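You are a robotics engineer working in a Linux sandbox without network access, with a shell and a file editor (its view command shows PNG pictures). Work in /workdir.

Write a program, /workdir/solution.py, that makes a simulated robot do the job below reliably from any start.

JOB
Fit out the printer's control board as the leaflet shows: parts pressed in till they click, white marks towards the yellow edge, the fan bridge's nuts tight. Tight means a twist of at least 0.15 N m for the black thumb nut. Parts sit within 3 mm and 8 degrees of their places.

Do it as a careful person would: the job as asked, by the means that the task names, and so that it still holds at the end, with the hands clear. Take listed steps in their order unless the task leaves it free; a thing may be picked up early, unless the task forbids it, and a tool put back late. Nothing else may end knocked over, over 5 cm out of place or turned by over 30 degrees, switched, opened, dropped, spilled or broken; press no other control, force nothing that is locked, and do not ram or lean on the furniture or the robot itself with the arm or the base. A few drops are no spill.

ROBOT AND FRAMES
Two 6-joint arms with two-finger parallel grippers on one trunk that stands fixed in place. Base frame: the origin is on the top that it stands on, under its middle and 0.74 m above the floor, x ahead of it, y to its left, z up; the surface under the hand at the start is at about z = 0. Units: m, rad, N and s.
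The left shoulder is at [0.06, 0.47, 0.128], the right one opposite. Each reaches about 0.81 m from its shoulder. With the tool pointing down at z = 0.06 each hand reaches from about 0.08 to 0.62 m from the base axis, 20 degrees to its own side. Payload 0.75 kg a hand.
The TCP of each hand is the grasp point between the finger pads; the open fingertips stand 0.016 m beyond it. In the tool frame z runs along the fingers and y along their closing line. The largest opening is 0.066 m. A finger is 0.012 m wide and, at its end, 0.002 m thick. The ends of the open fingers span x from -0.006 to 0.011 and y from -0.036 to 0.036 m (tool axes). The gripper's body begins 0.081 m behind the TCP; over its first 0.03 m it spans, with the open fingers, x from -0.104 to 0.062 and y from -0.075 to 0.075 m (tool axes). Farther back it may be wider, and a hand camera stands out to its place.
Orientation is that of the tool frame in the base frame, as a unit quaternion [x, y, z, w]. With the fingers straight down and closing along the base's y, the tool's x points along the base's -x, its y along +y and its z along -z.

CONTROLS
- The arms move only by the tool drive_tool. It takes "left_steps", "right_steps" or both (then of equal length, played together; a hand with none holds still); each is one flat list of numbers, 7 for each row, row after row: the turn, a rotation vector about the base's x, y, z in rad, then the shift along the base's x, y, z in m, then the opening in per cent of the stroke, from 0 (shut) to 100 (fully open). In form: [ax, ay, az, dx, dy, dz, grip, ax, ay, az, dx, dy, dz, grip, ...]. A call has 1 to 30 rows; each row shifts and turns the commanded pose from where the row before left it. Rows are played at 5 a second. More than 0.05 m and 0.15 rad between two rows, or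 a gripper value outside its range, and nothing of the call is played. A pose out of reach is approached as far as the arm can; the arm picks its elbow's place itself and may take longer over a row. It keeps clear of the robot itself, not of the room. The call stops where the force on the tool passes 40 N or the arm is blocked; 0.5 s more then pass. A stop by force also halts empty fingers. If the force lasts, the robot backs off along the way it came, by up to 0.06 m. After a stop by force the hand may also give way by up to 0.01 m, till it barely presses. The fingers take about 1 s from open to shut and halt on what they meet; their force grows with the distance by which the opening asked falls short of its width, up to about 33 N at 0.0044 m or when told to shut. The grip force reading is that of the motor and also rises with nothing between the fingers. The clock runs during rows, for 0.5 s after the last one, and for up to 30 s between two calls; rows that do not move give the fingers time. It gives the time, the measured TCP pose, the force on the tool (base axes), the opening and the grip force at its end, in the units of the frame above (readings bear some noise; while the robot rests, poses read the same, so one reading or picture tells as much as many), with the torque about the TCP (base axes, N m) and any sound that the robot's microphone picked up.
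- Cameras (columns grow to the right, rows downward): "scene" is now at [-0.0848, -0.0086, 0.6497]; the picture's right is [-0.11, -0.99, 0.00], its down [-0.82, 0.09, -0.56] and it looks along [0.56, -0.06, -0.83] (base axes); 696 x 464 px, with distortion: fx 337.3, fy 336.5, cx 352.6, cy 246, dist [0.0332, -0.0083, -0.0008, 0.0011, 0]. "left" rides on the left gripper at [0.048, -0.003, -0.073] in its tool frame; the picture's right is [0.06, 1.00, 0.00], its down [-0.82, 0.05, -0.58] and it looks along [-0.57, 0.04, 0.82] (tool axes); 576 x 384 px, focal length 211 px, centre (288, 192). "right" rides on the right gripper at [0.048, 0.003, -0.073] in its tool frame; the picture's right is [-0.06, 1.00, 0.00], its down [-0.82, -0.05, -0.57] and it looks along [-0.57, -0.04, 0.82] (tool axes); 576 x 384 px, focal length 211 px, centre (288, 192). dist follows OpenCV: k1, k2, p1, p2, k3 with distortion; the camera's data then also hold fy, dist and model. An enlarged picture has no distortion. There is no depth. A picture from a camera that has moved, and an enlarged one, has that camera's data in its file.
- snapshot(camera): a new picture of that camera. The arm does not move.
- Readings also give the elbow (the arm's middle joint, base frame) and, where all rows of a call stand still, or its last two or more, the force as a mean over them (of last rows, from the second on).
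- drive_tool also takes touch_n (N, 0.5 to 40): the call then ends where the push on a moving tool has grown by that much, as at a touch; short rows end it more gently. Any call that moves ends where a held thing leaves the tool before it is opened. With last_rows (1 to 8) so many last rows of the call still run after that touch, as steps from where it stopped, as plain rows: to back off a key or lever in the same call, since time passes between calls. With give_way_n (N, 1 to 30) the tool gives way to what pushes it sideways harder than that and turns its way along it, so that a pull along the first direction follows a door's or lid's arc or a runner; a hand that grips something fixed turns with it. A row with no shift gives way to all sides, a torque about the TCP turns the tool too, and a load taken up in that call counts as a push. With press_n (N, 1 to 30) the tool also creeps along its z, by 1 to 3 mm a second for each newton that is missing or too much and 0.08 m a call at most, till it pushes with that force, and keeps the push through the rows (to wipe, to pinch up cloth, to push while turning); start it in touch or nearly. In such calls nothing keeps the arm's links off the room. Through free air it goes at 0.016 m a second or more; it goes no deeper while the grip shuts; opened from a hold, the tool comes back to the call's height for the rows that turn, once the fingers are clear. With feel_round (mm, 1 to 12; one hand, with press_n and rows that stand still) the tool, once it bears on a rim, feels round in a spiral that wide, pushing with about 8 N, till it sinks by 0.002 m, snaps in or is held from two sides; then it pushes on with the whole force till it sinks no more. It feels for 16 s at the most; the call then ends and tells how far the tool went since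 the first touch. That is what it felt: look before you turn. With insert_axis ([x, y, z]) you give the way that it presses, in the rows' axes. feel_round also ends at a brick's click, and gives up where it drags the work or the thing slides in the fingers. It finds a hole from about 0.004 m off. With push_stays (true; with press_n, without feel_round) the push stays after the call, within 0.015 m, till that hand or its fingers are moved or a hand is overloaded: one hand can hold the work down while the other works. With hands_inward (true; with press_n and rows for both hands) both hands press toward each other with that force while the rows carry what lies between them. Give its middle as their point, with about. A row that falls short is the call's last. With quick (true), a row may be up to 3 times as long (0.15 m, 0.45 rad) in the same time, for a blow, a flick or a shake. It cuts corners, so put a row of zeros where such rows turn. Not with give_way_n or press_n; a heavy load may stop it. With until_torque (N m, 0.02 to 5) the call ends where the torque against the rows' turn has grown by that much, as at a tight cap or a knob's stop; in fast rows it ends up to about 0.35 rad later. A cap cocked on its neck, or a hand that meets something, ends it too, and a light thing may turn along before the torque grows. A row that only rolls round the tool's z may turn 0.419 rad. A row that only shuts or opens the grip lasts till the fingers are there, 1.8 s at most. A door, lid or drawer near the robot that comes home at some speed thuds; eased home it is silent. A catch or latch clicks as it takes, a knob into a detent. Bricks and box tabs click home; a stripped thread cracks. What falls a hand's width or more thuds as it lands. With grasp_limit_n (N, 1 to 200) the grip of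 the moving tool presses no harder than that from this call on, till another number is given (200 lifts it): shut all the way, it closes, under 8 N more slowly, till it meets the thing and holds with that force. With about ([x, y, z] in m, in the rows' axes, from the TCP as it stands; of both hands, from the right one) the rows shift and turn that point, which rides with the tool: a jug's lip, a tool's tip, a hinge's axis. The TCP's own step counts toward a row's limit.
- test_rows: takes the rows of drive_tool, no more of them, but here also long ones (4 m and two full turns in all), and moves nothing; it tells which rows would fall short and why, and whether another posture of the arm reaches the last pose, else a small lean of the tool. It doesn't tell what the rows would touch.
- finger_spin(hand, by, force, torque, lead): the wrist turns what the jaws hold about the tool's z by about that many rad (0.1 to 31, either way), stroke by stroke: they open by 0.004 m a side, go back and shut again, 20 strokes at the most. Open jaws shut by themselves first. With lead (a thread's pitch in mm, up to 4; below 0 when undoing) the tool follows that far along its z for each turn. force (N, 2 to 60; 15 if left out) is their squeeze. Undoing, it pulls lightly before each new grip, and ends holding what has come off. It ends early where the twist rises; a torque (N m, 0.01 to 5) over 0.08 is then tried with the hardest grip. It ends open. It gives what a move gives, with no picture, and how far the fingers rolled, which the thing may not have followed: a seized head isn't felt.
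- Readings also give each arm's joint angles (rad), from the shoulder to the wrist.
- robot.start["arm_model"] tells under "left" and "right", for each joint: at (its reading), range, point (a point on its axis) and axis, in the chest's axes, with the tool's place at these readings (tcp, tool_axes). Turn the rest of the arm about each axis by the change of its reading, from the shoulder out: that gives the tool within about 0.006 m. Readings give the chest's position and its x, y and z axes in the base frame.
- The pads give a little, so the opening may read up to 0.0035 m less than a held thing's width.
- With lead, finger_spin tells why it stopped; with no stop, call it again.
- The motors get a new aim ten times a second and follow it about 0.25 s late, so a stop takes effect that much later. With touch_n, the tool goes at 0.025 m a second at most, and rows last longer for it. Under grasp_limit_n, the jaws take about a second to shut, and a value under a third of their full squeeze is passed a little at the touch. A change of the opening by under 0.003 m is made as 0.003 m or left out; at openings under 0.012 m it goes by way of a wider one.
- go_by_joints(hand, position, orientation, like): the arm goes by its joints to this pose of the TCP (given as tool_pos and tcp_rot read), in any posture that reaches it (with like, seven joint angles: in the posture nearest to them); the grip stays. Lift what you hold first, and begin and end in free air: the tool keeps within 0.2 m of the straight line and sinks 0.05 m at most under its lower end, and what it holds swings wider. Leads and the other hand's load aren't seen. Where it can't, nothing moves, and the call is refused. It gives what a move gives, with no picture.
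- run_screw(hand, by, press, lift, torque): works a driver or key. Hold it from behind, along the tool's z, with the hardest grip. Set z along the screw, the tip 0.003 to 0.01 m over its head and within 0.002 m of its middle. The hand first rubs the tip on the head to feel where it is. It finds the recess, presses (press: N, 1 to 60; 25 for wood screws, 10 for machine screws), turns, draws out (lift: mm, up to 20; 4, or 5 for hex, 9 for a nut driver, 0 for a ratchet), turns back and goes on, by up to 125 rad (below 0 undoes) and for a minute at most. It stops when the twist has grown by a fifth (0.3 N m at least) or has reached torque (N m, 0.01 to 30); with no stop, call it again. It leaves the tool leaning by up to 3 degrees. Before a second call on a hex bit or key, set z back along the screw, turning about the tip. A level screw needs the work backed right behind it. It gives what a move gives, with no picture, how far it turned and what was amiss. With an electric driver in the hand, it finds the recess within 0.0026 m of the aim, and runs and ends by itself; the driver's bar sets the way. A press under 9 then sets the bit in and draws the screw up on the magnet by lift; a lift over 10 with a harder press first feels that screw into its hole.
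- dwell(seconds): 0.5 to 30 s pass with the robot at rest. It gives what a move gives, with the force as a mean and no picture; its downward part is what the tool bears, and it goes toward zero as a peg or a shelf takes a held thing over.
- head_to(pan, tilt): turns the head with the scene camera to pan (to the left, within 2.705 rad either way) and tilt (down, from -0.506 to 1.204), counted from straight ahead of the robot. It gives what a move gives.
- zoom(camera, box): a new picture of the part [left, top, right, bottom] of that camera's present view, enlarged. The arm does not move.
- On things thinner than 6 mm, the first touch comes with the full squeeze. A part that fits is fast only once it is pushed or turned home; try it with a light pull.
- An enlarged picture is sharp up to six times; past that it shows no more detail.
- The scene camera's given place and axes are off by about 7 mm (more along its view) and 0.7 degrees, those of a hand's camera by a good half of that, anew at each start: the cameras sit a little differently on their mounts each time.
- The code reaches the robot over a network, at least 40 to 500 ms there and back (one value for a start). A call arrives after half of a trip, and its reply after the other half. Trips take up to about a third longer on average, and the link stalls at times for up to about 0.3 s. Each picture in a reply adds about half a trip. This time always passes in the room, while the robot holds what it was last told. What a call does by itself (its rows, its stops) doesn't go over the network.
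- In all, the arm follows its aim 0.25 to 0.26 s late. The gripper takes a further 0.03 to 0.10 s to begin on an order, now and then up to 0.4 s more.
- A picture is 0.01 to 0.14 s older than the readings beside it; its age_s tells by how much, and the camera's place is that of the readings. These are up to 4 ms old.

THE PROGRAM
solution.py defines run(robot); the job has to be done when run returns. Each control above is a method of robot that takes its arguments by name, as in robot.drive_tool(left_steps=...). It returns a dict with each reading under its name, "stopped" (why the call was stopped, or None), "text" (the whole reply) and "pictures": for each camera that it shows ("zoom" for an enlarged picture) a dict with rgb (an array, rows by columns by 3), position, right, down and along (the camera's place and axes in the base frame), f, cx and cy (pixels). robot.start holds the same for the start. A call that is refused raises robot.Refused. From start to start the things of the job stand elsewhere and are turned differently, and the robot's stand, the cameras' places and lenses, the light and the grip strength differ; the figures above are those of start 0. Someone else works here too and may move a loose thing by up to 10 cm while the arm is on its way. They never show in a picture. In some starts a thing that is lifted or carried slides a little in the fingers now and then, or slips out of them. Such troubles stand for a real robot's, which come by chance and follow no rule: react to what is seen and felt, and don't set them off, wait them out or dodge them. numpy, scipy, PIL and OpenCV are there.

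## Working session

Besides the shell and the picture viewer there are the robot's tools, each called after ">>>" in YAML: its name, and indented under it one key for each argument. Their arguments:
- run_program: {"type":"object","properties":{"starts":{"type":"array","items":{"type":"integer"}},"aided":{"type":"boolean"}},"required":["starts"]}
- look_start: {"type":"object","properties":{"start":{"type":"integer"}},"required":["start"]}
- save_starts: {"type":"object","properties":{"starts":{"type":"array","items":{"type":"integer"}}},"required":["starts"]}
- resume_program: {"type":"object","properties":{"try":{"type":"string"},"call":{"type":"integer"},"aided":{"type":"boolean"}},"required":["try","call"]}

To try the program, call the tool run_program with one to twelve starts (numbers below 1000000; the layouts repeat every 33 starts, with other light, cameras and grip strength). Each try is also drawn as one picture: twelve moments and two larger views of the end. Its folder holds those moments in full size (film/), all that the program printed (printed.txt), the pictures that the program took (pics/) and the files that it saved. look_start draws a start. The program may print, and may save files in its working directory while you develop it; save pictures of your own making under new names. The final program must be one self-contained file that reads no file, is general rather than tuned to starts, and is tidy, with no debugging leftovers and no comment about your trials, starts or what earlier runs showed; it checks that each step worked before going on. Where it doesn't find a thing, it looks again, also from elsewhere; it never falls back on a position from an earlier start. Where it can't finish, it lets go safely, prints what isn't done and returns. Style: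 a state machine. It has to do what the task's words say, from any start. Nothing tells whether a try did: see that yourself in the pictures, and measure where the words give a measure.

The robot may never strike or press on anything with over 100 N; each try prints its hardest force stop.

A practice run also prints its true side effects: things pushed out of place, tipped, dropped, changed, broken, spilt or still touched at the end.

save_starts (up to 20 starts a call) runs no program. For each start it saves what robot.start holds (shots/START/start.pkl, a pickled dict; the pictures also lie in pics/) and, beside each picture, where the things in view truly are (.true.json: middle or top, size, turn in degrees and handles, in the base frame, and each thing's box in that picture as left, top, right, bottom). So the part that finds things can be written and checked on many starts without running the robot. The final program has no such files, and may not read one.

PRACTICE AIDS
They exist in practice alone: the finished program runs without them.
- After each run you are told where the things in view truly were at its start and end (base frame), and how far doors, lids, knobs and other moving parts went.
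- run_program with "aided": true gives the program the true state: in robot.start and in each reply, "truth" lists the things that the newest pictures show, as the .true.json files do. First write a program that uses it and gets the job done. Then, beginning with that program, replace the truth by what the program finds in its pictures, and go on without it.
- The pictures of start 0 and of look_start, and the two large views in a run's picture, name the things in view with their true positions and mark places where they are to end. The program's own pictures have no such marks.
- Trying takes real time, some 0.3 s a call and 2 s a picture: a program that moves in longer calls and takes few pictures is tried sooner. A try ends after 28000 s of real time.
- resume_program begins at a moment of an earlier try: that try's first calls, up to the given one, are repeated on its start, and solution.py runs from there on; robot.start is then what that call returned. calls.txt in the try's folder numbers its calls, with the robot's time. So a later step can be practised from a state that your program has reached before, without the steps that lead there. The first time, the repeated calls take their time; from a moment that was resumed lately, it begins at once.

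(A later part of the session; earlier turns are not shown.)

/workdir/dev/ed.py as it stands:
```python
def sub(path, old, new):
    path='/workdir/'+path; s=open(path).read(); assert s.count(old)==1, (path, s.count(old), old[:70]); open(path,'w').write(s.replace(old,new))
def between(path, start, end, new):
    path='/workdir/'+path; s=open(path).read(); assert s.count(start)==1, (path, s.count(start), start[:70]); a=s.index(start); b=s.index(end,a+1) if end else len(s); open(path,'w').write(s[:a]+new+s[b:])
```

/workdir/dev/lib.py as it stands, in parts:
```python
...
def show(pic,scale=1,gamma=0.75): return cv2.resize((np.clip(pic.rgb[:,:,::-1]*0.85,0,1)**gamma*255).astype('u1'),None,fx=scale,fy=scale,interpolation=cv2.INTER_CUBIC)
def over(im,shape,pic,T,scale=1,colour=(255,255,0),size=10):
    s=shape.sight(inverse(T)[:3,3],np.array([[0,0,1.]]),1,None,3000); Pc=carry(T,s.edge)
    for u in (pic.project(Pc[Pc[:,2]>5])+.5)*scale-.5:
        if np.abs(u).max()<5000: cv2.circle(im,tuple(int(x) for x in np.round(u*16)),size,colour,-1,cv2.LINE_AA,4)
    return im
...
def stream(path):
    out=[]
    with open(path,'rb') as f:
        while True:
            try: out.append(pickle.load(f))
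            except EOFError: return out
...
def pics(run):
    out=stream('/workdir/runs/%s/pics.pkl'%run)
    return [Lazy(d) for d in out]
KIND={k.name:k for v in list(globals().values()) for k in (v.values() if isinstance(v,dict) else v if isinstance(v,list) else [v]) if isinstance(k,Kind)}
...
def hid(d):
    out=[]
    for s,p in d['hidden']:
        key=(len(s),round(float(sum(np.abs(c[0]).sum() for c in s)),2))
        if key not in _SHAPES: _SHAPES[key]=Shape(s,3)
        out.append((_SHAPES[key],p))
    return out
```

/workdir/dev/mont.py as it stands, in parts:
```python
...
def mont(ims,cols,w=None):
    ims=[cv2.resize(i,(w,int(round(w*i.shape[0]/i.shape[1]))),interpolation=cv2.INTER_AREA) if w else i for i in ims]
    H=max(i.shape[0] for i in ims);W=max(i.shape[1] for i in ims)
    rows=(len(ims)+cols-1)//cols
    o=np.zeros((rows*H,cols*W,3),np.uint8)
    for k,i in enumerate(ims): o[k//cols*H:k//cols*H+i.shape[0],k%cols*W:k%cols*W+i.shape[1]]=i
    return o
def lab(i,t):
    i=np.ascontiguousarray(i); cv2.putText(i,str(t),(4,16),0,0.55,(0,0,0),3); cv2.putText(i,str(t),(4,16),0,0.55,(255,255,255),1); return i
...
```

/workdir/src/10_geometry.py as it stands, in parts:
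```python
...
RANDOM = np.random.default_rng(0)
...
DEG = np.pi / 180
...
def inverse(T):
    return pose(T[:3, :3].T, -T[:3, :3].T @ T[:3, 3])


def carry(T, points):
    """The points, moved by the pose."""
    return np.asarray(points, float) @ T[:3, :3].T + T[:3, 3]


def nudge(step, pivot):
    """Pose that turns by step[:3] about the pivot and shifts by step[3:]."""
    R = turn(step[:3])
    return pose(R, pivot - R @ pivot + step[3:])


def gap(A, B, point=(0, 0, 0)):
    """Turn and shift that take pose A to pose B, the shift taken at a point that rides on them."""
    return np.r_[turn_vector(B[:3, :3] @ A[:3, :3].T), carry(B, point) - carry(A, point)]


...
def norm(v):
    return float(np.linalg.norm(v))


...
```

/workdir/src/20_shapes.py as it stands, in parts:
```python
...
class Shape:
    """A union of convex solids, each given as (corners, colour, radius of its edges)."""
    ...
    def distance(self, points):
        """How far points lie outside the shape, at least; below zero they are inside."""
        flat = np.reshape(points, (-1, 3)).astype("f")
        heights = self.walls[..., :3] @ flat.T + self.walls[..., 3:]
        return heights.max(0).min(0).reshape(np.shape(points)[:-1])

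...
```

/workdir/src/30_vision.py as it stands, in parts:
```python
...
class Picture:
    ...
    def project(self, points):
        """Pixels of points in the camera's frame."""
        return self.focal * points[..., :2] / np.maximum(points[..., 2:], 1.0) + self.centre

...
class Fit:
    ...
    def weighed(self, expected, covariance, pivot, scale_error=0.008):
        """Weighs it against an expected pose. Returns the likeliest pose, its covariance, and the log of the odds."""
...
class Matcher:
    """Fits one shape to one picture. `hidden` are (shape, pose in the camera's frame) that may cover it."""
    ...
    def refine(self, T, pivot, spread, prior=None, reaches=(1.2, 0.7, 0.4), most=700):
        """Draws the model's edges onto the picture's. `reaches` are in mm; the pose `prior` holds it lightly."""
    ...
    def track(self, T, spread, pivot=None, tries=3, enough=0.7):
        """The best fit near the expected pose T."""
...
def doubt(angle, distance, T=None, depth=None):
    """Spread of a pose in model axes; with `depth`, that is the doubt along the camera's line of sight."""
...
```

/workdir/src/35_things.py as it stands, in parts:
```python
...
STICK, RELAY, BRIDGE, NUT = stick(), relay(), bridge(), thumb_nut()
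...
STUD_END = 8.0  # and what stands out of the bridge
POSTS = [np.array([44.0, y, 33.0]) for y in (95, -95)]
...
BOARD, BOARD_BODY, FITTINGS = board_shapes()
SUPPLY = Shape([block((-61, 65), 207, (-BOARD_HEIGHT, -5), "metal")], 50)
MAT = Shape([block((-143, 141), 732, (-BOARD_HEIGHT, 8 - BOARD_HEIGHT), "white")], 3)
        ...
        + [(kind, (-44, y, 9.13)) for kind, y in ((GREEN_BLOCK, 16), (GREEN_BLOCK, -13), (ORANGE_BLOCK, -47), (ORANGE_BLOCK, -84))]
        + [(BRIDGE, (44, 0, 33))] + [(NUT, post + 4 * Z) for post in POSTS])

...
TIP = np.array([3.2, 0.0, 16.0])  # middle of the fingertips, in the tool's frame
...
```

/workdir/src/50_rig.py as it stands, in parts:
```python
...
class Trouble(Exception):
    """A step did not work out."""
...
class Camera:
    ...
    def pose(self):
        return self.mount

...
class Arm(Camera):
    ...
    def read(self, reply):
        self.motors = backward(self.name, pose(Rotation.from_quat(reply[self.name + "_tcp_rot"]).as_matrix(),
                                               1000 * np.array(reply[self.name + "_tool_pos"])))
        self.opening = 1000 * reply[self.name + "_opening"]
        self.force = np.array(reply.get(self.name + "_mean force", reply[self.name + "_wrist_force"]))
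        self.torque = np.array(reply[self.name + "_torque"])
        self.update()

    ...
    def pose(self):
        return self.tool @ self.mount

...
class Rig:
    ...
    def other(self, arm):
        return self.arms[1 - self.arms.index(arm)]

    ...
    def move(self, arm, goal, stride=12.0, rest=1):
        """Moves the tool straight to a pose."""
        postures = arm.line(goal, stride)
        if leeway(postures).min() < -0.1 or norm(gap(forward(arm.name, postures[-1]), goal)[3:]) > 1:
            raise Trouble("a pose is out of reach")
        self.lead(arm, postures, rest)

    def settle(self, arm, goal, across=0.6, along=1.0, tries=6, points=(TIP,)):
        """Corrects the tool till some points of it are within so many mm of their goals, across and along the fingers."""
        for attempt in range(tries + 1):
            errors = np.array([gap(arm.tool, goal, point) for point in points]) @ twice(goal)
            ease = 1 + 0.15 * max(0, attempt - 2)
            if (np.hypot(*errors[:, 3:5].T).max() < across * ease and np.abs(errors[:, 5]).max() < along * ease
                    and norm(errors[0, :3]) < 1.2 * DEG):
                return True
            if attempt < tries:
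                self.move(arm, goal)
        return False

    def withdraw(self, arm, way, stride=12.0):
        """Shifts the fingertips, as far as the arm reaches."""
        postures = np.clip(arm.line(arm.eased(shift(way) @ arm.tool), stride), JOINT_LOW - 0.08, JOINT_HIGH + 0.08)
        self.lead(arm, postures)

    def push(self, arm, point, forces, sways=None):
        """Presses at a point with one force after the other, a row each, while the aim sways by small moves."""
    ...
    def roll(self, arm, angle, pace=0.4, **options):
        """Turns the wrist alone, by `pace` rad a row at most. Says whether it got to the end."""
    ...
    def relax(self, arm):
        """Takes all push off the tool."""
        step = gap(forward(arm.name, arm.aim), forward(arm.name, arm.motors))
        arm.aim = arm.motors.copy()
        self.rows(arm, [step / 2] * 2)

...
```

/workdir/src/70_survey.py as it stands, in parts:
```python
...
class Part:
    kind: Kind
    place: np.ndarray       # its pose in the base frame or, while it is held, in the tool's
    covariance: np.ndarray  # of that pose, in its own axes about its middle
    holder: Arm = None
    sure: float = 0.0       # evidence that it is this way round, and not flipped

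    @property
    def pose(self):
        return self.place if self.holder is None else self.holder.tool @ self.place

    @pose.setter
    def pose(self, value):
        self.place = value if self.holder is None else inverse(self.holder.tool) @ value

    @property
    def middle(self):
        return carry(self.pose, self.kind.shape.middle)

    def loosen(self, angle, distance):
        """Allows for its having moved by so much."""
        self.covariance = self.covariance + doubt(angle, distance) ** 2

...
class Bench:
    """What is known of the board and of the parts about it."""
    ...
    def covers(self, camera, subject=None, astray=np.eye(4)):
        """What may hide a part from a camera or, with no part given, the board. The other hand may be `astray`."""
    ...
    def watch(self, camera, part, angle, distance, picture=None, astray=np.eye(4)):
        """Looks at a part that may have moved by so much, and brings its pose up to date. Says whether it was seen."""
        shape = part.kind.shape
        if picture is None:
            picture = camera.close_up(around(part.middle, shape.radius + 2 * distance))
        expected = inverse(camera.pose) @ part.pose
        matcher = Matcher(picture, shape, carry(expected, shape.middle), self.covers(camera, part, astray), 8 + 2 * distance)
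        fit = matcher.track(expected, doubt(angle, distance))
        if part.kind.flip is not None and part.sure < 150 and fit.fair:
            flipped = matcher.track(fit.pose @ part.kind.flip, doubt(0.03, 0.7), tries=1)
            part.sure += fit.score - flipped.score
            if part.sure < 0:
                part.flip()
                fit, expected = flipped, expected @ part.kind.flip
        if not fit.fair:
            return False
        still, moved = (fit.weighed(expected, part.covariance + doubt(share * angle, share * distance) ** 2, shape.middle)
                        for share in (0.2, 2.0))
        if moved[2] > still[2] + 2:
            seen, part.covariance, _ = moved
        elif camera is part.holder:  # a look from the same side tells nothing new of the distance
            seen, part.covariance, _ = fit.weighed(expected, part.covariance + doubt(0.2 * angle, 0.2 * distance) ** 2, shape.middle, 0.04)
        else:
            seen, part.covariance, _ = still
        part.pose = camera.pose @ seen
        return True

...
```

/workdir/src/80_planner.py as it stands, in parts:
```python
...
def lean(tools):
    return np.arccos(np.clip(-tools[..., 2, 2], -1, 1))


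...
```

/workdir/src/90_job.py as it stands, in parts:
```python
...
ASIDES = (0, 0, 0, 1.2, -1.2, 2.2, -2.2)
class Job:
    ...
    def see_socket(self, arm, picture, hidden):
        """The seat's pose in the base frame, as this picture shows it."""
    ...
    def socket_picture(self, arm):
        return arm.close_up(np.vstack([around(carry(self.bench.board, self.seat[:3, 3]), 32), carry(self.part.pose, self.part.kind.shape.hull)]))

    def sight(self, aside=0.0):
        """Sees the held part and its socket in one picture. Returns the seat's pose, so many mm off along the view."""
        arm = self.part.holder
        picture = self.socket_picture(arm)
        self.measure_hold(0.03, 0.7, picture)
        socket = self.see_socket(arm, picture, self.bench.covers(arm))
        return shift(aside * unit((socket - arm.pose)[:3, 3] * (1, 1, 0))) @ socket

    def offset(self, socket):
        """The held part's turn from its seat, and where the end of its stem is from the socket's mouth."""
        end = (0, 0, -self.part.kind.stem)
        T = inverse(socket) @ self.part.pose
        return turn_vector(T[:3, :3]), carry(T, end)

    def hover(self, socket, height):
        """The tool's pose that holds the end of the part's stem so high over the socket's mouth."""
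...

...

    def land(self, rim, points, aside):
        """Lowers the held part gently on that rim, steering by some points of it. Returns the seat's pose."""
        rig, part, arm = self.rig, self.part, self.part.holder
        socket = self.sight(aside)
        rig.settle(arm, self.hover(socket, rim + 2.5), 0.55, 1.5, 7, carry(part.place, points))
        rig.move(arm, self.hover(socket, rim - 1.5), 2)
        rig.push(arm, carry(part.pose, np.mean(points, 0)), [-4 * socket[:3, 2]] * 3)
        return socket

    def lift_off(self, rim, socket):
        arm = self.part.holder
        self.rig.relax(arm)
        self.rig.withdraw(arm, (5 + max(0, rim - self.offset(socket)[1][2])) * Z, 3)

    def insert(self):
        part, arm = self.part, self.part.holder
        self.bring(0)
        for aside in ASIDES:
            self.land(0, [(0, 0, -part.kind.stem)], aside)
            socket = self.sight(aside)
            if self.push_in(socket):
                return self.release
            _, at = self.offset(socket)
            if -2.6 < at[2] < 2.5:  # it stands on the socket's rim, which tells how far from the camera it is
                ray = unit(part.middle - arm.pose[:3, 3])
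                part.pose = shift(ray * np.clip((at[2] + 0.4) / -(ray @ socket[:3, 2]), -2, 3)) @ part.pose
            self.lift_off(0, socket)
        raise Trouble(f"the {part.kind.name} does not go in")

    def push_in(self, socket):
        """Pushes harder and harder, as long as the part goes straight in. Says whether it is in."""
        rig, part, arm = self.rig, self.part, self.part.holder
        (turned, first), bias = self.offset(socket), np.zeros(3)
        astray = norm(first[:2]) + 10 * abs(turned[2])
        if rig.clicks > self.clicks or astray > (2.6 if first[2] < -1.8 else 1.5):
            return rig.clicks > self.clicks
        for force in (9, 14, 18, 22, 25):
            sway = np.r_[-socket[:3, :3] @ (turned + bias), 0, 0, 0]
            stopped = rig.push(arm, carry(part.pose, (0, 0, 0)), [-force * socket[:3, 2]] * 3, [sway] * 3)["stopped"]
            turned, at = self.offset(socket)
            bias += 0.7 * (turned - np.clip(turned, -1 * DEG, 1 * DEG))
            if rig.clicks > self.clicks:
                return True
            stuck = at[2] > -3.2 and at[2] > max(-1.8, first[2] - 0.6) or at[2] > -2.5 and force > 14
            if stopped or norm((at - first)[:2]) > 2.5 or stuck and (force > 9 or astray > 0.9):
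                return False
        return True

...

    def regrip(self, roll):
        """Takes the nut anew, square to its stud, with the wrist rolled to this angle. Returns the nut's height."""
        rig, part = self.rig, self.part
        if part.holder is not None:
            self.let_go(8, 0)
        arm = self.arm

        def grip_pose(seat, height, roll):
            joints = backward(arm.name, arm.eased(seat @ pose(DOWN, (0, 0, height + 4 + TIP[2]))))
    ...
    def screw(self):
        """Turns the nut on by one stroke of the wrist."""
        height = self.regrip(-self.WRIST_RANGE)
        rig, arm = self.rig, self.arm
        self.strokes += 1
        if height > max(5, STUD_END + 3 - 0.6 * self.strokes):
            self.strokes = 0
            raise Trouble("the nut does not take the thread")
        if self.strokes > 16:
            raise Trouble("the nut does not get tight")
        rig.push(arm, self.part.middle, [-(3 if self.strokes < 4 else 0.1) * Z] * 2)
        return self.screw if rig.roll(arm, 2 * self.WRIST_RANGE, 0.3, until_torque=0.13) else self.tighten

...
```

```bash
cd /workdir; cat dev/ed.py; cat src/20_shapes.py | sed -n 1,75p; cat dev/pair.py dev/lg.sh; python3 - <<'E'
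import sys; sys.path.insert(0,'dev')
exec(open('dev/ed.py').read())
J='src/90_job.py'
between(J,'    def land(self, rim, points, aside):','    def insert(self):','''    def land(self, rim, points, aside):
        """Lowers the held part gently on that rim, steering by some points of it. Returns the seat's pose."""
        rig, part, arm = self.rig, self.part, self.part.holder
        socket = self.sight(aside)
        rig.settle(arm, self.hover(socket, rim + 2.5), 0.55, 1.5, 7, carry(part.place, points))
        heights = [np.inf, np.inf, self.offset(socket)[1][2]]
        while heights[-1] > rim - 3 and np.diff(heights[-3:]).min() < -0.6 and len(heights) < 10:
            rig.move(arm, self.hover(socket, heights[-1] - 2), 3)
            heights.append(self.offset(socket)[1][2])
        rig.push(arm, carry(part.pose, np.mean(points, 0)), [-4 * socket[:3, 2]] * 3)
        return socket

    def lift_off(self, rim, socket):
        """Lifts the held part clear of that rim. Returns how far it rose."""
        arm, start = self.part.holder, self.offset(socket)[1][2]
        self.rig.relax(arm)
        for _ in range(3):
            short = max(rim, start) + 5 - self.offset(socket)[1][2]
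            if short > 1.5:
                self.rig.withdraw(arm, short * Z, 3)
        return self.offset(socket)[1][2] - start

''')
sub(J,'heights = [np.inf, np.inf, self.offset(socket)[1][2]]','heights = list(self.offset(socket)[1][2] + np.array([4, 2, 0]))')
sub(J,'''        if rig.clicks > self.clicks or astray > (2.6 if first[2] < -1.8 else 1.5):''','''        if rig.clicks > self.clicks or astray > 1.6 + 0.4 * (first[2] < -1.8) or first[2] < 0.7 - part.kind.stem:''')
sub(J,'''            if stopped or norm((at - first)[:2]) > 2.5 or stuck''','''            if stopped or norm((at - first)[:2]) > 2.5 or at[2] < -3 - part.kind.stem or stuck''')
between(J,'''        for aside in ASIDES:
            self.land(STUD_END''','    def regrip','''        for aside in ASIDES:
            self.land(STUD_END, [(0, 0, 0)], aside)
            self.strokes, socket = 1, self.sight(aside)
            if norm(self.offset(socket)[1][:2]) < 1.3:
                wobble = norm(part.place[:2, 3]) + lean(part.place) / DEG
                stroke = 2 * np.arcsin(3 / wobble) if wobble > 3 else np.inf
                self.rig.roll(arm, min(stroke, self.WRIST_RANGE - arm.motors[5]), 0.2, until_torque=0.15)
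                socket = self.sight(aside)
                if norm(self.offset(socket)[1][:2]) < 1.8:
                    return self.screw
            if not self.comes_off(socket):
                return self.screw
            self.strokes = 0
        raise Trouble("the nut does not find its stud")

    def comes_off(self, socket):
        """Lifts the nut a little. If it has caught the thread, and the board comes along, it is let down again."""
        arm = self.part.holder
        start, rise = arm.tool, self.lift_off(STUD_END, socket)
        with contextlib.suppress(Trouble):
            if (self.see_socket(arm, self.socket_picture(arm), self.bench.covers(arm)) - socket)[2, 3] < rise / 2:
                return True
        self.rig.move(arm, start, 3)
        return False

''')
sub(J,'''        height = self.regrip(-self.WRIST_RANGE)
''','''        self.part.sure = np.inf
        height = self.regrip(-self.WRIST_RANGE)
''')
sub('src/50_rig.py','''            if attempt < tries:
                self.move(arm, goal)
        return False''','''            if attempt == tries or attempt and arm.force[2] > 12:
                return False
            self.move(arm, goal)''')
E
```

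```text
def sub(path, old, new):
    path='/workdir/'+path; s=open(path).read(); assert s.count(old)==1, (path, s.count(old), old[:70]); open(path,'w').write(s.replace(old,new))
def between(path, start, end, new):
    path='/workdir/'+path; s=open(path).read(); assert s.count(start)==1, (path, s.count(start), start[:70]); a=s.index(start); b=s.index(end,a+1) if end else len(s); open(path,'w').write(s[:a]+new+s[b:])
# ---------------------------------------------------------------------------------------------
# Solid models
# ---------------------------------------------------------------------------------------------

# Hue in degrees, its spread, and the saturation from which the colour counts.
HUES = {"red": (0, 12, 0.36), "orange": (26, 8, 0.48), "gold": (47, 9, 0.48), "green": (134, 12, 0.33),
        "board": (146, 16, 0.33), "teal": (182, 11, 0.48), "blue": (216, 15, 0.42), "purple": (268, 20, 0.3)}
COLOURS = list(HUES) + ["black", "white", "metal"]


def block(x, y, z, colour, rounding=0.0):
    """A box; each of x, y, z is a (from, to) pair, or a width about zero."""
    spans = [(-s / 2, s / 2) if np.isscalar(s) else s for s in (x, y, z)]
    return np.array(list(itertools.product(*spans)), float), colour, rounding


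def about(middle, width):
    return middle - width / 2, middle + width / 2


def column(x, y, radius, z, colour, sides=12, phase=0.0):
    angles = phase + np.arange(sides) * 2 * np.pi / sides
    return np.array([[x + radius * np.cos(a), y + radius * np.sin(a), h] for a in angles for h in z]), colour, 0.0


@dataclass
class Sight:
    """What an eye sees of a shape: points on its edges and points on its faces."""
    edge: np.ndarray
    tangent: np.ndarray
    edge_weight: np.ndarray
    face: np.ndarray
    colour: np.ndarray
    face_area: float
    outward: np.ndarray  # where an edge point goes if the solid looks thicker than it is


class Shape:
    """A union of convex solids, each given as (corners, colour, radius of its edges)."""

    def __init__(self, solids, spacing=1.0):
        self.solids, self.spacing = solids, spacing
        planes, self.first, colours, samples, offset = [], [], [], [], 0
        for corners, colour, rounding in solids:
            faces = ConvexHull(corners).equations
            faces = faces[np.unique(np.round(faces, 5), axis=0, return_index=True)[1]]
            on = np.abs(corners @ faces[:, :3].T + faces[:, 3]) < 1e-4
            for a, b in itertools.combinations(range(len(faces)), 2):
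                ends = np.flatnonzero(on[:, a] & on[:, b])
                if len(ends) == 2:
                    n = int(norm(corners[ends[0]] - corners[ends[1]]) / spacing + 0.45)
                    samples += [(*(ends + offset), len(planes) + a, len(planes) + b, (k + 0.5) / n, rounding)
                                for k in range(n)]
            self.first.append(len(planes))
            planes += list(faces)
            colours += [COLOURS.index(colour)] * len(faces)
            offset += len(corners)
        samples = np.array(samples)
        self.planes, self.plane_colour = np.array(planes), np.array(colours)
        self.owner = np.repeat(np.arange(len(solids)), np.diff(self.first + [len(planes)]))
        self.corners = np.vstack([solid[0] for solid in solids])
        self.ends, self.sides = samples[:, :2].astype(int), samples[:, 2:4].astype(int)
        self.share, self.rounding = samples[:, 4:5], samples[:, 5]
        start, end = self.corners[self.ends[:, 0]], self.corners[self.ends[:, 1]]
        self.points, self.tangents = start + self.share * (end - start), unit(end - start)
        self.hull = self.corners[ConvexHull(self.corners).vertices]
        self.low, self.high = self.hull.min(0), self.hull.max(0)
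        self.middle = (self.low + self.high) / 2
        self.radius = float(np.linalg.norm(self.hull - self.middle, axis=1).max())
        self.templates = {}
        spans = list(zip(self.first, self.first[1:] + [len(planes)]))
        self.spans, most = spans, max(b - a for a, b in spans)
        self.walls = np.array([self.planes[np.resize(np.arange(a, b), most)] for a, b in spans], "f").transpose(1, 0, 2)

    def distance(self, points):
exec(open('/workdir/dev/lib.py').read())
# pair.py RUN n n n : held part and board overlays on the same picture
run=sys.argv[1]; N=[int(a) for a in sys.argv[2:]]; L=[d for d in pics(run) if d['n'] in N]; ims=[]
for n in N:
    D=[d for d in L if d['n']==n]; P=D[0]['P']; im=show(P,2,0.6); c=None
    for d in D:
        if 'T' in d:
            S=BOARD if d['kind']=='board' else KIND[d['kind']].shape
            over(im,S,P,d['T'],2,(255,255,0) if S is BOARD else (255,0,255),12)
            if S is not BOARD: c=(2*P.project(carry(d['T'],(0,0,0)))).astype(int)
    if c is not None: im=cv2.copyMakeBorder(im,250,250,250,250,0)[c[1]:c[1]+500,c[0]:c[0]+500]
    ims.append(lab(im,'#%d'%n))
cv2.imwrite('/workdir/v/a.png',mont(ims,min(3,len(ims)),500))
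#!/bin/bash
# lg.sh RUN from to [pattern]
awk -v a=$2 -v b=$3 '{s=$0; sub(/^\[ */,"",s); t=s+0; if(t>=a&&t<=b) print}' /workdir/runs/$1/log.txt | grep -v -E "saved|survey" | grep -E "${4:-.}" | sed -E 's/ +/ /g; s/\[ /[/g; s/ \]/]/g; s/Spot\(colour=//; s/at=array//' | cut -c1-${W:-170}
```

```bash
cd /workdir; python3 - <<'E'
exec(open('dev/ed.py').read())
J='src/90_job.py'
sub(J,'''            self.strokes = 0
            raise Trouble("the nut is off its stud")''','''            self.strokes = part.sure = 0
            raise Trouble("the nut is off its stud")''')
E
W=200 dev/lg.sh 036_start40 0 9999 | grep -E "#4(1[5-9]|[2-4][0-9])\]" | head -50; python3 dev/pair.py 036_start40 423 430 440
```

```text
[683 #415] watch right stick OK e 0.62 c 0.93 seen 103 sure 0 turned 0.1 side 0.1 depth -0.0 (raw +0.1 0.2deg) sd 1.0
[683 #415] sight e 0.78 seen 523 board off [0.16 0.06 -0.09] [-0.92 -0.07 -0.73] => turn [-0.43 0.29 0.22] end [-0.76 -0.86 1.99]
[684 #416] settled True [0. 0.09 0.08 0.01 -0.16 -0.4]
[687 #418] push 4 F [2.97 7.21 6.52] turn [-0.17 -0.84 0.54] end [-0.2 -0.36 -2.61] open 15.8
[687 #419] watch right stick OK e 0.62 c 0.93 seen 83 sure 0 turned 0.3 side 0.1 depth 0.0 (raw +0.2 0.7deg) sd 1.0
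[687 #419] sight e 0.76 seen 449 board off [0.03 0.12 -0.08] [-1.07 -0.25 -0.92] => turn [0.21 -0.96 0.44] end [-0.05 -0.11 -2.48]
[688 #420] push 9 F [1.99 6.58 11.98] turn [-0.72 -1.52 0.86] end [-0.3 -2.67 -4.23] open 15.8
[691 #423] watch right stick OK e 0.44 c 0.87 seen 106 sure 0 turned 0.9 side 0.3 depth 0.2 (raw -0.6 1.5deg) sd 1.0
[691 #423] sight e 0.78 seen 499 board off [0.23 0.13 -0.13] [-1.29 -0.46 -0.87] => turn [-1.91 -1.29 0.96] end [0.04 -3.58 2.97]
[695 #427] settled True [-0.26 0.04 -0.09 -0.17 0.54 -0.98]
[698 #429] push 4 F [1.72 3.95 9.93] turn [-0.1 -0.61 0.39] end [0.51 0.15 -0.63] open 15.8
[698 #430] watch right stick OK e 0.38 c 0.89 seen 102 sure 0 turned 0.4 side 0.2 depth -0.0 (raw +0.1 0.6deg) sd 1.0
[698 #430] sight e 0.78 seen 469 board off [-0.01 0.15 -0.05] [-0.97 -0.16 -1.03] => turn [0.11 -0.21 0.32] end [0.02 -0.28 -0.6]
[699 #431] push 9 F [1.92 6.58 10.72] turn [-1.26 -1.6 0.93] end [-0.61 -3.67 -3.96] open 15.8
[701 #434] watch right stick OK e 0.40 c 0.87 seen 91 sure 0 turned 0.6 side 0.2 depth 0.1 (raw +0.0 1.0deg) sd 0.9
[701 #434] sight e 0.78 seen 476 board off [0.07 0.11 -0.07] [-1.11 -0.52 -0.86] => turn [-1.25 -1.43 0.93] end [-0.19 -3.46 1.61]
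[705 #437] settled True [0.07 -0.04 0.05 -0.22 -0.18 -0.59]
[707 #439] push 4 F [0.13 2.04 10.44] turn [-0.48 0.04 0.27] end [0.04 -0.7 -0.89] open 15.8
[707 #440] watch right stick OK e 0.50 c 0.90 seen 84 sure 0 turned 0.4 side 0.1 depth 0.1 (raw +0.1 0.8deg) sd 0.9
[707 #440] sight e 0.79 seen 460 board off [0.06 0.19 0.01] [-1. -0.28 -1.09] => turn [-0.1 0.09 0.08] end [-0.14 -0.73 -0.63]
[709 #441] push 9 F [0.68 5.03 11.06] turn [-1.39 -1.3 1.11] end [-0.65 -3.46 -4.14] open 15.8
[711 #444] watch right stick OK e 0.39 c 0.86 seen 86 sure 0 turned 0.4 side 0.1 depth 0.0 (raw +0.1 0.8deg) sd 0.9
[711 #444] sight e 0.77 seen 458 board off [0.24 0.16 -0.03] [-1.05 1.01 -0.48] => turn [-1.24 -0.93 1.44] end [-1.19 -4.82 0.91]
[714 #446] settled True [0.15 0.06 0.01 -0.35 -0.1 0.57]
[716 #448] push 4 F [1.39 5.63 3.95] turn [-0.26 -0.16 0.91] end [-2.39 0.04 -4.17] open 15.8
[716 #449] watch right stick BAD e 0.39 c 0.83 seen 76 sure 0 turned 1.1 side 0.1 depth 0.1 (raw +0.1 1.1deg) sd 0.9
```

View /workdir/v/a.png

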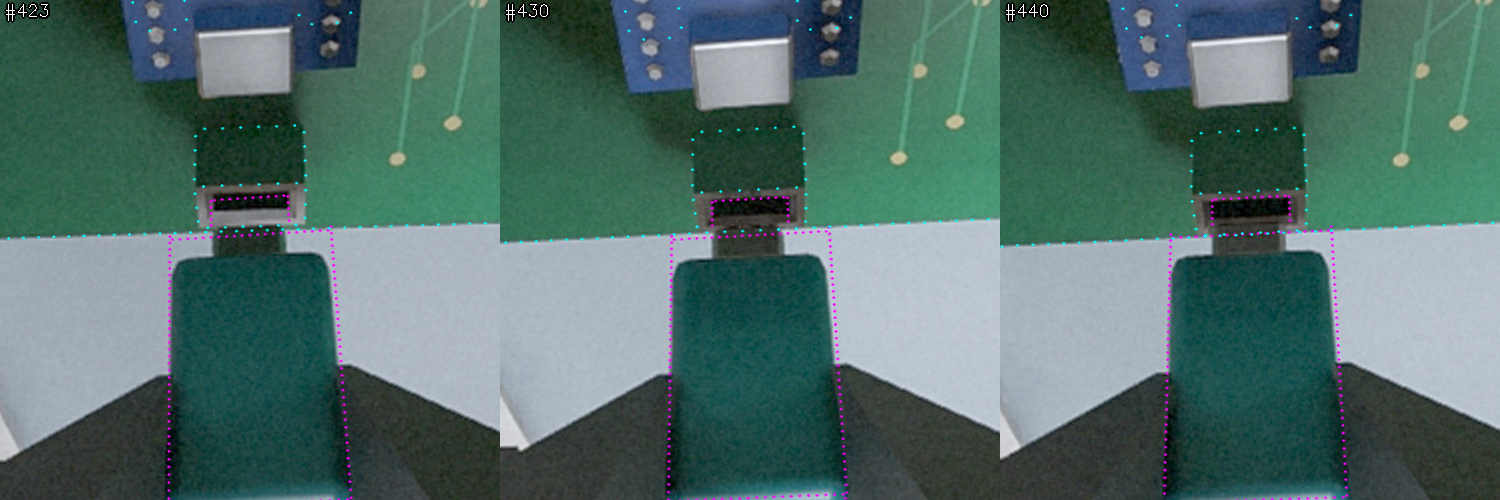

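```bash
cd /workdir; python3 - <<'E'
exec(open('dev/ed.py').read())
S='src/70_survey.py'
sub(S,'''    def loosen(self, angle, distance):''','''    @property
    def swing(self):
        """Its move, in its own axes, when it swings by one rad between the fingers that hold it."""
        tool = inverse(self.place)
        move = np.r_[tool[:3, 1], np.cross(tool[:3, 1], self.kind.shape.middle - carry(tool, TIP - 3 * Z))]
        return move * (self.holder is not None)

    def loosen(self, angle, distance):''')
between(S,'''        fit = matcher.track(expected, doubt(angle, distance))
        if part.kind.flip''','''        if part.kind.flip''','''        swing = part.swing * min(0.15, 4 / shape.radius)
        fit = matcher.track(expected, doubt(angle, distance))
        if part.holder is not None and fit.edges < 0.7:
            swung = [matcher.track(expected @ nudge(share * swing, shape.middle), spread_of(doubt(angle, distance) ** 2, swing / 2), tries=1)
                     for share in (-1, 1)]
            fit = max([fit] + swung, key=lambda other: other.score + 15 * (other is fit))
''')
sub(S,'''        still, moved = (fit.weighed(expected, part.covariance + doubt(share * angle, share * distance) ** 2, shape.middle)
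                        for share in (0.2, 2.0))
''','''        still = fit.weighed(expected, part.covariance + doubt(0.2 * angle, 0.2 * distance) ** 2, shape.middle)
        moved = max((fit.weighed(expected, part.covariance + doubt(share * angle, share * distance) ** 2 + np.outer(swing, swing), shape.middle)
                     for share in (0.3, 2.0)), key=lambda outcome: outcome[2])
''')
sub(S,'spread_of(doubt(angle, distance) ** 2, swing / 2)','np.linalg.cholesky(doubt(angle, distance) ** 2 + np.outer(swing, swing) / 2)')
E
cat > dev/swing.py <<'E'
exec(open('/workdir/dev/lib.py').read())
# replay watch on held parts: swing.py RUN [kindname] [from to]
run=sys.argv[1]; name=sys.argv[2] if len(sys.argv)>2 else ''; a,b=map(int,sys.argv[3:5]) if len(sys.argv)>4 else (0,1e9)
calls=stream('/workdir/runs/%s/calls.pkl'%run); ims=[]
class A: pass
for d in pics(run):
    if d['tag'] not in('watch','BAD') or name not in d['kind'] or not a<=d['n']<=b: continue
    c=[q for q in calls if q['n']<d['n']][-1]['arms'][d['cam']]; K=KIND[d['kind']]
    arm=A(); arm.tool=c['tool']; arm.pose=d['camera']; place=inverse(arm.tool)@arm.pose@d['prior']
    if K.body.distance(carry(inverse(place),TIP-3*Z))>1 or c['opening']>41 or d['doubt'][0]>0.1: continue
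    part=Part(K,place,d['cov'],arm,1e9); B=A(); B.covers=lambda *x:hid(d); t=time.time()
    ok=Bench.watch(B,arm,part,*d['doubt'],d['P']); T=inverse(arm.pose)@part.pose; e=(0,0,-K.stem)
    m=Matcher(d['P'],K.shape,carry(T,K.shape.middle),hid(d)); f=[m.refine(Q,K.shape.middle,doubt(0.005,0.1)) for Q in (d['T'],T)]
    g=gap(d['T'],T,e); print(d['n'],K.name,d['tag'],ok,'turn %.1f end %.1f'%(norm(g[:3])/DEG,norm(g[3:])),'e %.2f %.2f score %.0f %.0f'%(f[0].edges,f[1].edges,f[0].score,f[1].score),'%.1fs'%(time.time()-t))
    if norm(g[3:])>1 and len(ims)<8:
        im=over(over(show(d['P'],2,0.6),K.shape,d['P'],T,2,(255,0,255),12),K.shape,d['P'],d['T'],2,(255,255,0),8); c=(2*d['P'].project(carry(T,K.shape.middle))).astype(int)
        ims.append(lab(cv2.copyMakeBorder(im,300,300,300,300,0)[c[1]:c[1]+600,c[0]:c[0]+600],'#%d'%d['n']))
if ims: cv2.imwrite('/workdir/v/a.png',mont(ims,4,380))
E
python3 dev/swing.py 036_start40 stick
```

```text
411 stick watch True turn 0.3 end 0.1 e 0.65 0.67 score 323 325 0.1s
415 stick watch True turn 0.1 end 0.0 e 0.64 0.63 score 354 353 0.1s
419 stick watch True turn 0.2 end 0.0 e 0.62 0.63 score 337 338 0.1s
423 stick watch True turn 7.9 end 4.0 e 0.24 0.64 score 151 302 0.1s
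430 stick watch True turn 8.6 end 4.6 e 0.30 0.61 score 193 318 0.1s
434 stick watch True turn 7.9 end 4.2 e 0.34 0.61 score 191 293 0.1s
440 stick watch True turn 8.3 end 4.2 e 0.44 0.66 score 240 321 0.1s
444 stick watch True turn 8.9 end 4.6 e 0.27 0.60 score 151 273 0.1s
449 stick BAD True turn 8.5 end 4.4 e 0.33 0.58 score 160 249 0.1s
453 stick watch True turn 0.6 end 0.3 e 0.52 0.51 score 236 233 0.1s
462 stick watch True turn 0.2 end 0.0 e 0.46 0.47 score 252 253 0.1s
```

```bash
cd /workdir; for r in 34 38 40; do python3 dev/swing.py 036_start$r > /tmp/sw$r.txt; echo "run $r: $(wc -l < /tmp/sw$r.txt)"; awk '{for(i=1;i<=NF;i++) if($i=="end" && $(i+1)>0.7 || $i=="False") {print; break}}' /tmp/sw$r.txt | grep -v stick | head -14; done
```

```text
run 34: 142
678 relay watch True turn 4.4 end 1.4 e 0.64 0.72 score 261 286 0.1s
724 relay watch True turn 2.5 end 0.9 e 0.74 0.70 score 274 258 0.1s
1294 thumb nut watch True turn 4.8 end 0.8 e 0.58 0.52 score 50 33 0.2s
1309 thumb nut watch True turn 1.3 end 0.8 e 0.41 0.63 score 115 198 0.2s
1316 thumb nut watch True turn 0.5 end 0.9 e 0.27 0.43 score 28 100 0.2s
run 38: 156
240 gold driver watch True turn 11.2 end 5.1 e 0.63 0.60 score 194 272 0.2s
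266 gold driver watch True turn 2.2 end 0.8 e 0.64 0.66 score 331 348 0.2s
276 gold driver watch True turn 4.5 end 1.8 e 0.42 0.69 score 227 410 0.2s
286 gold driver watch True turn 2.6 end 1.1 e 0.46 0.58 score 252 324 0.2s
294 gold driver watch True turn 7.4 end 1.8 e 0.37 0.50 score 193 277 0.2s
306 gold driver watch True turn 15.0 end 3.2 e 0.45 0.37 score 256 213 0.2s
315 gold driver watch True turn 12.1 end 7.7 e 0.36 0.81 score 218 569 0.2s
336 gold driver watch True turn 13.9 end 5.6 e 0.46 0.43 score 256 279 0.2s
389 gold driver watch True turn 12.2 end 7.0 e 0.55 0.81 score 321 569 0.2s
392 gold driver watch True turn 12.3 end 5.8 e 0.44 0.45 score 245 284 0.2s
410 gold driver watch True turn 7.8 end 2.6 e 0.50 0.48 score 299 299 0.2s
514 gold driver watch True turn 1.4 end 1.7 e 0.74 0.60 score 543 443 0.2s
533 gold driver watch True turn 6.5 end 2.6 e 0.64 0.55 score 197 243 0.2s
538 gold driver watch True turn 10.4 end 4.0 e 0.33 0.66 score 159 373 0.2s
run 40: 102
490 relay watch True turn 4.1 end 1.1 e 0.59 0.71 score 124 163 0.1s
901 green terminal block watch True turn 4.2 end 1.8 e 0.58 0.59 score 38 56 0.2s
```

```bash
cd /workdir; python3 - <<'E'
exec(open('dev/ed.py').read())
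S='src/70_survey.py'
between(S,'''        if part.holder is not None and fit.edges < 0.7:''','''        if part.kind.flip is not None and part.sure''','''        spread, bonus = np.linalg.cholesky(doubt(angle, distance) ** 2 + np.outer(swing, swing) / 2), 15
        for share, enough in ((1, 0.7), (2.2, 0.58)):
            if part.holder is not None and fit.edges < enough:
                swung = max((matcher.track(expected @ nudge(side * share * swing, shape.middle), spread, tries=1) for side in (-1, 1)),
                            key=lambda other: other.score)
                fit = swung if swung.score > fit.score + 15 * share else fit
''')
sub(S,'spread, bonus = np.linalg.cholesky(doubt(angle, distance) ** 2 + np.outer(swing, swing) / 2), 15','spread = np.linalg.cholesky(doubt(angle, distance) ** 2 + np.outer(swing, swing) / 2)')
sub('src/35_things.py','''SUPPLY = Shape''','''BRIDGE_SEAT = np.array([44.0, 0.0, 33.0])
BRIDGED_BOARD = Shape(BOARD.solids + [(corners + BRIDGE_SEAT, *rest) for corners, *rest in BRIDGE.shape.solids[:-2]], 2)
SUPPLY = Shape''')
sub('src/35_things.py','[(BRIDGE, (44, 0, 33))]','[(BRIDGE, BRIDGE_SEAT)]')
E
python3 dev/swing.py 036_start38 gold 300 420 | awk '{for(i=1;i<=NF;i++) if($i=="end" && $(i+1)>0.7 || $i=="False") {print; break}}'
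cat > /tmp/t.py <<'E'
exec(open('/workdir/dev/lib.py').read())
ims=[]
for run in ('036_start34','036_start35','036_start38','036_start39','036_start40'):
    L=pics(run); nut=[d['n'] for d in L if d.get('kind')=='thumb nut']
    if not nut: continue
    for d in [d for d in L if d['tag']=='board' and d['n']>nut[0]][::2][:6]:
        H=hid(d); H2=[(s,p) for s,p in H if not (len(s.solids)==3 and s.radius>100)]
        pv=min(POSTS,key=lambda p:norm(carry(d['T'],p)))+4*Z; out=[]
        for S,h in ((BOARD,H),(BRIDGED_BOARD,H2)):
            F=[Matcher(d['P'],S,None,h).track(d['T']@nudge(RANDOM.normal(size=6)*[.005,.005,.005,1,1,1],pv),doubt(0.01,2),pv,3,0.5) for _ in range(3)]
            p=np.array([carry(f.pose,pv) for f in F]); out.append('e %.2f seen %3.0f sd %s scatter %.1f'%(F[0].edges,F[0].seen,np.sqrt(np.diag(F[0].covariance))[3:],np.ptp(p,axis=0).max()))
        print(run[-2:],d['n'],' | '.join(out),gap(np.eye(4),inverse(d['T'])@F[0].pose,pv)[3:])
    ims.append(lab(over(show(d['P']),BRIDGED_BOARD,d['P'],F[0].pose),run))
cv2.imwrite('/workdir/v/a.png',mont(ims[:4],2,576))
E
python3 /tmp/t.py
```

```text
306 gold driver watch True turn 18.5 end 4.3 e 0.45 0.40 score 258 231 0.2s
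315 gold driver watch True turn 12.1 end 7.7 e 0.36 0.81 score 218 569 0.2s
336 gold driver watch True turn 14.0 end 5.7 e 0.46 0.44 score 255 286 0.2s
389 gold driver watch True turn 12.2 end 6.9 e 0.55 0.80 score 321 561 0.2s
410 gold driver watch True turn 7.8 end 2.6 e 0.50 0.48 score 299 299 0.2s
34 691 e 0.63 seen 627 sd [0.09 0.11 0.27] scatter 0.0 | e 0.51 seen 563 sd [0.16 0.2  0.44] scatter 0.3 [ 0.02 -0.01 -0.16]
34 739 e 0.58 seen 849 sd [0.11 0.11 0.15] scatter 0.2 | e 0.50 seen 750 sd [0.25 0.25 0.68] scatter 1.7 [ 0.29  0.24 -0.51]
34 781 e 0.76 seen 536 sd [0.23 0.16 0.56] scatter 0.4 | e 0.76 seen 537 sd [0.23 0.17 0.57] scatter 0.5 [ 0.2  -0.1  -0.45]
34 824 e 0.75 seen 660 sd [0.2  0.12 0.51] scatter 0.7 | e 0.75 seen 661 sd [0.19 0.12 0.49] scatter 0.5 [ 0.1  -0.08 -0.24]
34 866 e 0.76 seen 828 sd [0.14 0.1  0.35] scatter 0.2 | e 0.75 seen 828 sd [0.14 0.1  0.35] scatter 0.2 [ 0.12 -0.05 -0.3 ]
34 910 e 0.72 seen 336 sd [0.26 0.34 0.97] scatter 0.5 | e 0.17 seen 279 sd [0.41 0.73 3.91] scatter 2.1 [2.04 1.15 0.88]
35 588 e 0.72 seen 461 sd [0.24 0.16 0.6 ] scatter 1.1 | e 0.53 seen 499 sd [0.26 0.23 0.56] scatter 8.9 [-0.14  0.18  0.37]
35 637 e 0.59 seen 816 sd [0.13 0.12 0.16] scatter 0.3 | e 0.55 seen 712 sd [0.19 0.22 0.69] scatter 0.3 [ 0.14 -0.23  0.06]
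35 681 e 0.71 seen 507 sd [0.22 0.31 0.57] scatter 0.2 | e 0.71 seen 506 sd [0.23 0.31 0.59] scatter 0.3 [ 0.1   0.01 -0.39]
35 719 e 0.71 seen 541 sd [0.18 0.24 0.41] scatter 0.1 | e 0.71 seen 536 sd [0.18 0.24 0.41] scatter 0.3 [ 0.14 -0.07 -0.3 ]
35 769 e 0.79 seen 829 sd [0.14 0.09 0.33] scatter 0.2 | e 0.79 seen 829 sd [0.14 0.09 0.33] scatter 0.1 [-0.07  0.01  0.17]
35 815 e 0.78 seen 762 sd [0.17 0.1  0.48] scatter 0.5 | e 0.78 seen 762 sd [0.17 0.11 0.49] scatter 0.3 [-0.03  0.    0.08]
38 976 e 0.64 seen 536 sd [0.1  0.11 0.28] scatter 0.1 | e 0.50 seen 468 sd [0.19 0.21 0.54] scatter 0.4 [ 0.16  0.19 -0.19]
38 1030 e 0.70 seen 562 sd [0.1  0.12 0.21] scatter 0.1 | e 0.54 seen 510 sd [0.11 0.11 0.46] scatter 2.0 [0.35 0.42 1.75]
38 1089 e 0.69 seen 527 sd [0.23 0.29 0.55] scatter 0.2 | e 0.69 seen 527 sd [0.24 0.29 0.55] scatter 0.1 [ 0.   -0.17  0.2 ]
38 1134 e 0.76 seen 670 sd [0.18 0.11 0.47] scatter 0.4 | e 0.77 seen 682 sd [0.19 0.11 0.48] scatter 0.2 [ 0.14 -0.06 -0.33]
38 1176 e 0.69 seen 564 sd [0.17 0.23 0.46] scatter 0.2 | e 0.69 seen 562 sd [0.16 0.23 0.46] scatter 0.1 [-0.01 -0.03  0.02]
38 1220 e 0.79 seen 713 sd [0.18 0.11 0.49] scatter 0.3 | e 0.79 seen 721 sd [0.18 0.11 0.48] scatter 0.2 [ 0.01 -0.03  0.03]
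39 752 e 0.18 seen 544 sd [0.59 0.26 1.61] scatter 3.2 | e 0.30 seen 498 sd [0.35 0.3  0.55] scatter 3.0 [5.96 7.1  7.51]
39 808 e 0.60 seen 840 sd [0.11 0.1  0.14] scatter 0.1 | e 0.52 seen 717 sd [0.23 0.19 0.62] scatter 0.5 [ 0.25 -0.   -0.12]
39 873 e 0.75 seen 560 sd [0.22 0.16 0.53] scatter 0.4 | e 0.74 seen 564 sd [0.22 0.18 0.54] scatter 0.3 [ 0.14 -0.07 -0.29]
39 916 e 0.73 seen 677 sd [0.21 0.13 0.52] scatter 0.3 | e 0.70 seen 591 sd [0.36 0.14 0.95] scatter 1.1 [-0.35  0.05  0.89]
40 505 e 0.69 seen 599 sd [0.08 0.1  0.25] scatter 0.1 | e 0.52 seen 534 sd [0.17 0.19 0.38] scatter 0.4 [-0.05  0.02  0.15]
40 713 e 0.72 seen 609 sd [0.09 0.11 0.17] scatter 0.0 | e 0.53 seen 567 sd [0.11 0.19 0.35] scatter 0.6 [0.21 0.04 0.69]
40 758 e 0.72 seen 485 sd [0.29 0.34 0.64] scatter 0.2 | e 0.72 seen 485 sd [0.29 0.34 0.65] scatter 0.3 [-0.05  0.03  0.06]
40 803 e 0.72 seen 548 sd [0.2  0.29 0.48] scatter 0.2 | e 0.72 seen 548 sd [0.2  0.29 0.48] scatter 0.4 [-0.1  -0.11  0.14]
40 846 e 0.71 seen 565 sd [0.19 0.24 0.53] scatter 0.5 | e 0.72 seen 562 sd [0.18 0.24 0.49] scatter 0.4 [-0.12 -0.1   0.47]
40 895 e 0.72 seen 744 sd [0.24 0.13 0.75] scatter 1.3 | e 0.72 seen 744 sd [0.24 0.13 0.74] scatter 0.2 [ 0.12  0.02 -0.42]/workdir/src/30_vision.py:142: RuntimeWarning: invalid value encountered in power
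  return self.lookup(blur, layers, u, v) @ weight / weight.sum() * size ** 1.5
```

```bash
cd /workdir; sed -i "s/nut=\[d\['n'\] for d in L if d.get('kind')=='thumb nut'\]/nut=[d['n'] for d in L if d.get('kind')=='fan bridge' and d['tag']=='watch'][-1:]/; s/\[::2\]\[:6\]/[:5]/" /tmp/t.py; python3 /tmp/t.py 2>&1 | cut -c1-150
```

```text
34 1180 e 0.65 seen 311 sd [2.77 0.65 8.47] scatter 1.3 | e 0.60 seen 537 sd [0.1  0.14 0.28] scatter 3.5 [-0.98  0.34 -1.4 ]
34 1188 e 0.63 seen 338 sd [2.15 0.57 6.33] scatter 1.9 | e 0.61 seen 570 sd [0.1  0.1  0.23] scatter 1.3 [-0.09  0.14 -0.37]
34 1190 e 0.43 seen 217 sd [0.7  1.06 1.15] scatter 1.9 | e 0.39 seen 304 sd [0.17 0.13 0.42] scatter 1.6 [-0.09 -1.09  0.09]
34 1330 e 0.77 seen  80 sd [0.65 1.2  5.43] scatter 1.9 | e 0.69 seen 182 sd [0.08 0.16 0.41] scatter 1.9 [-0.67 -0.08  0.84]
34 1338 e 0.76 seen  54 sd [31.62  5.81 13.71] scatter 3.2 | e 0.60 seen 175 sd [0.11 0.19 0.49] scatter 1.2 [-0.56  1.44  1.26]
35 1054 e 0.59 seen 245 sd [ 5.29  3.52 15.77] scatter 1.0 | e 0.61 seen 417 sd [0.11 0.23 0.33] scatter 0.1 [-0.21  0.44  0.51]
35 1060 e 0.60 seen 248 sd [ 5.38  3.33 14.94] scatter 3.9 | e 0.58 seen 414 sd [0.14 0.1  0.38] scatter 1.6 [-0.18  0.49  0.49]
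35 1062 e 0.63 seen 241 sd [0.37 0.45 0.7 ] scatter 0.2 | e 0.54 seen 325 sd [0.13 0.15 0.37] scatter 0.6 [-0.38  0.63  1.53]
38 1427 e 0.54 seen 257 sd [ 6.82  3.87 19.58] scatter 1.8 | e 0.52 seen 519 sd [0.1  0.15 0.29] scatter 3.0 [-0.4  -2.42  2.75]
38 1435 e 0.57 seen 262 sd [ 4.06  1.35 12.59] scatter 2.1 | e 0.50 seen 509 sd [0.1  0.22 0.29] scatter 2.6 [-0.41 -0.13 -0.61]
38 1437 e 0.67 seen 200 sd [0.64 0.4  1.51] scatter 0.3 | e 0.55 seen 400 sd [0.11 0.14 0.28] scatter 2.8 [-0.6  -0.08 -1.71]
38 1573 e 0.45 seen 377 sd [0.29 0.41 0.63] scatter 2.0 | e 0.37 seen 493 sd [0.11 0.17 0.36] scatter 2.7 [0.62 0.04 1.18]
38 1577 e 0.53 seen 318 sd [0.34 0.55 0.68] scatter 4.7 | e 0.55 seen 420 sd [0.08 0.37 0.25] scatter 0.4 [ 0.5  -0.76  1.78]
40 1106 e 0.58 seen 266 sd [ 5.2   2.75 14.92] scatter 0.9 | e 0.63 seen 475 sd [0.2  0.13 0.69] scatter 0.9 [-0.39  0.82  0.86]
40 1111 e 0.59 seen 266 sd [ 5.08  3.73 13.62] scatter 1.6 | e 0.66 seen 464 sd [0.1  0.12 0.21] scatter 2.9 [-0.2   0.61  1.65]
40 1113 e 0.75 seen 193 sd [0.36 0.39 1.5 ] scatter 1.1 | e 0.66 seen 336 sd [0.1  0.13 0.3 ] scatter 1.0 [-0.99 -0.26  1.21]
40 1243 e 0.66 seen  77 sd [2.66 1.9  5.7 ] scatter 1.4 | e 0.59 seen 181 sd [0.12 0.15 0.53] scatter 0.9 [0.52 0.42 0.9 ]
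40 1248 e 0.67 seen  55 sd [12.26  5.86 13.48] scatter 0.9 | e 0.58 seen 186 sd [0.15 0.13 0.43] scatter 1.3 [0.85 0.58 1.42]
```

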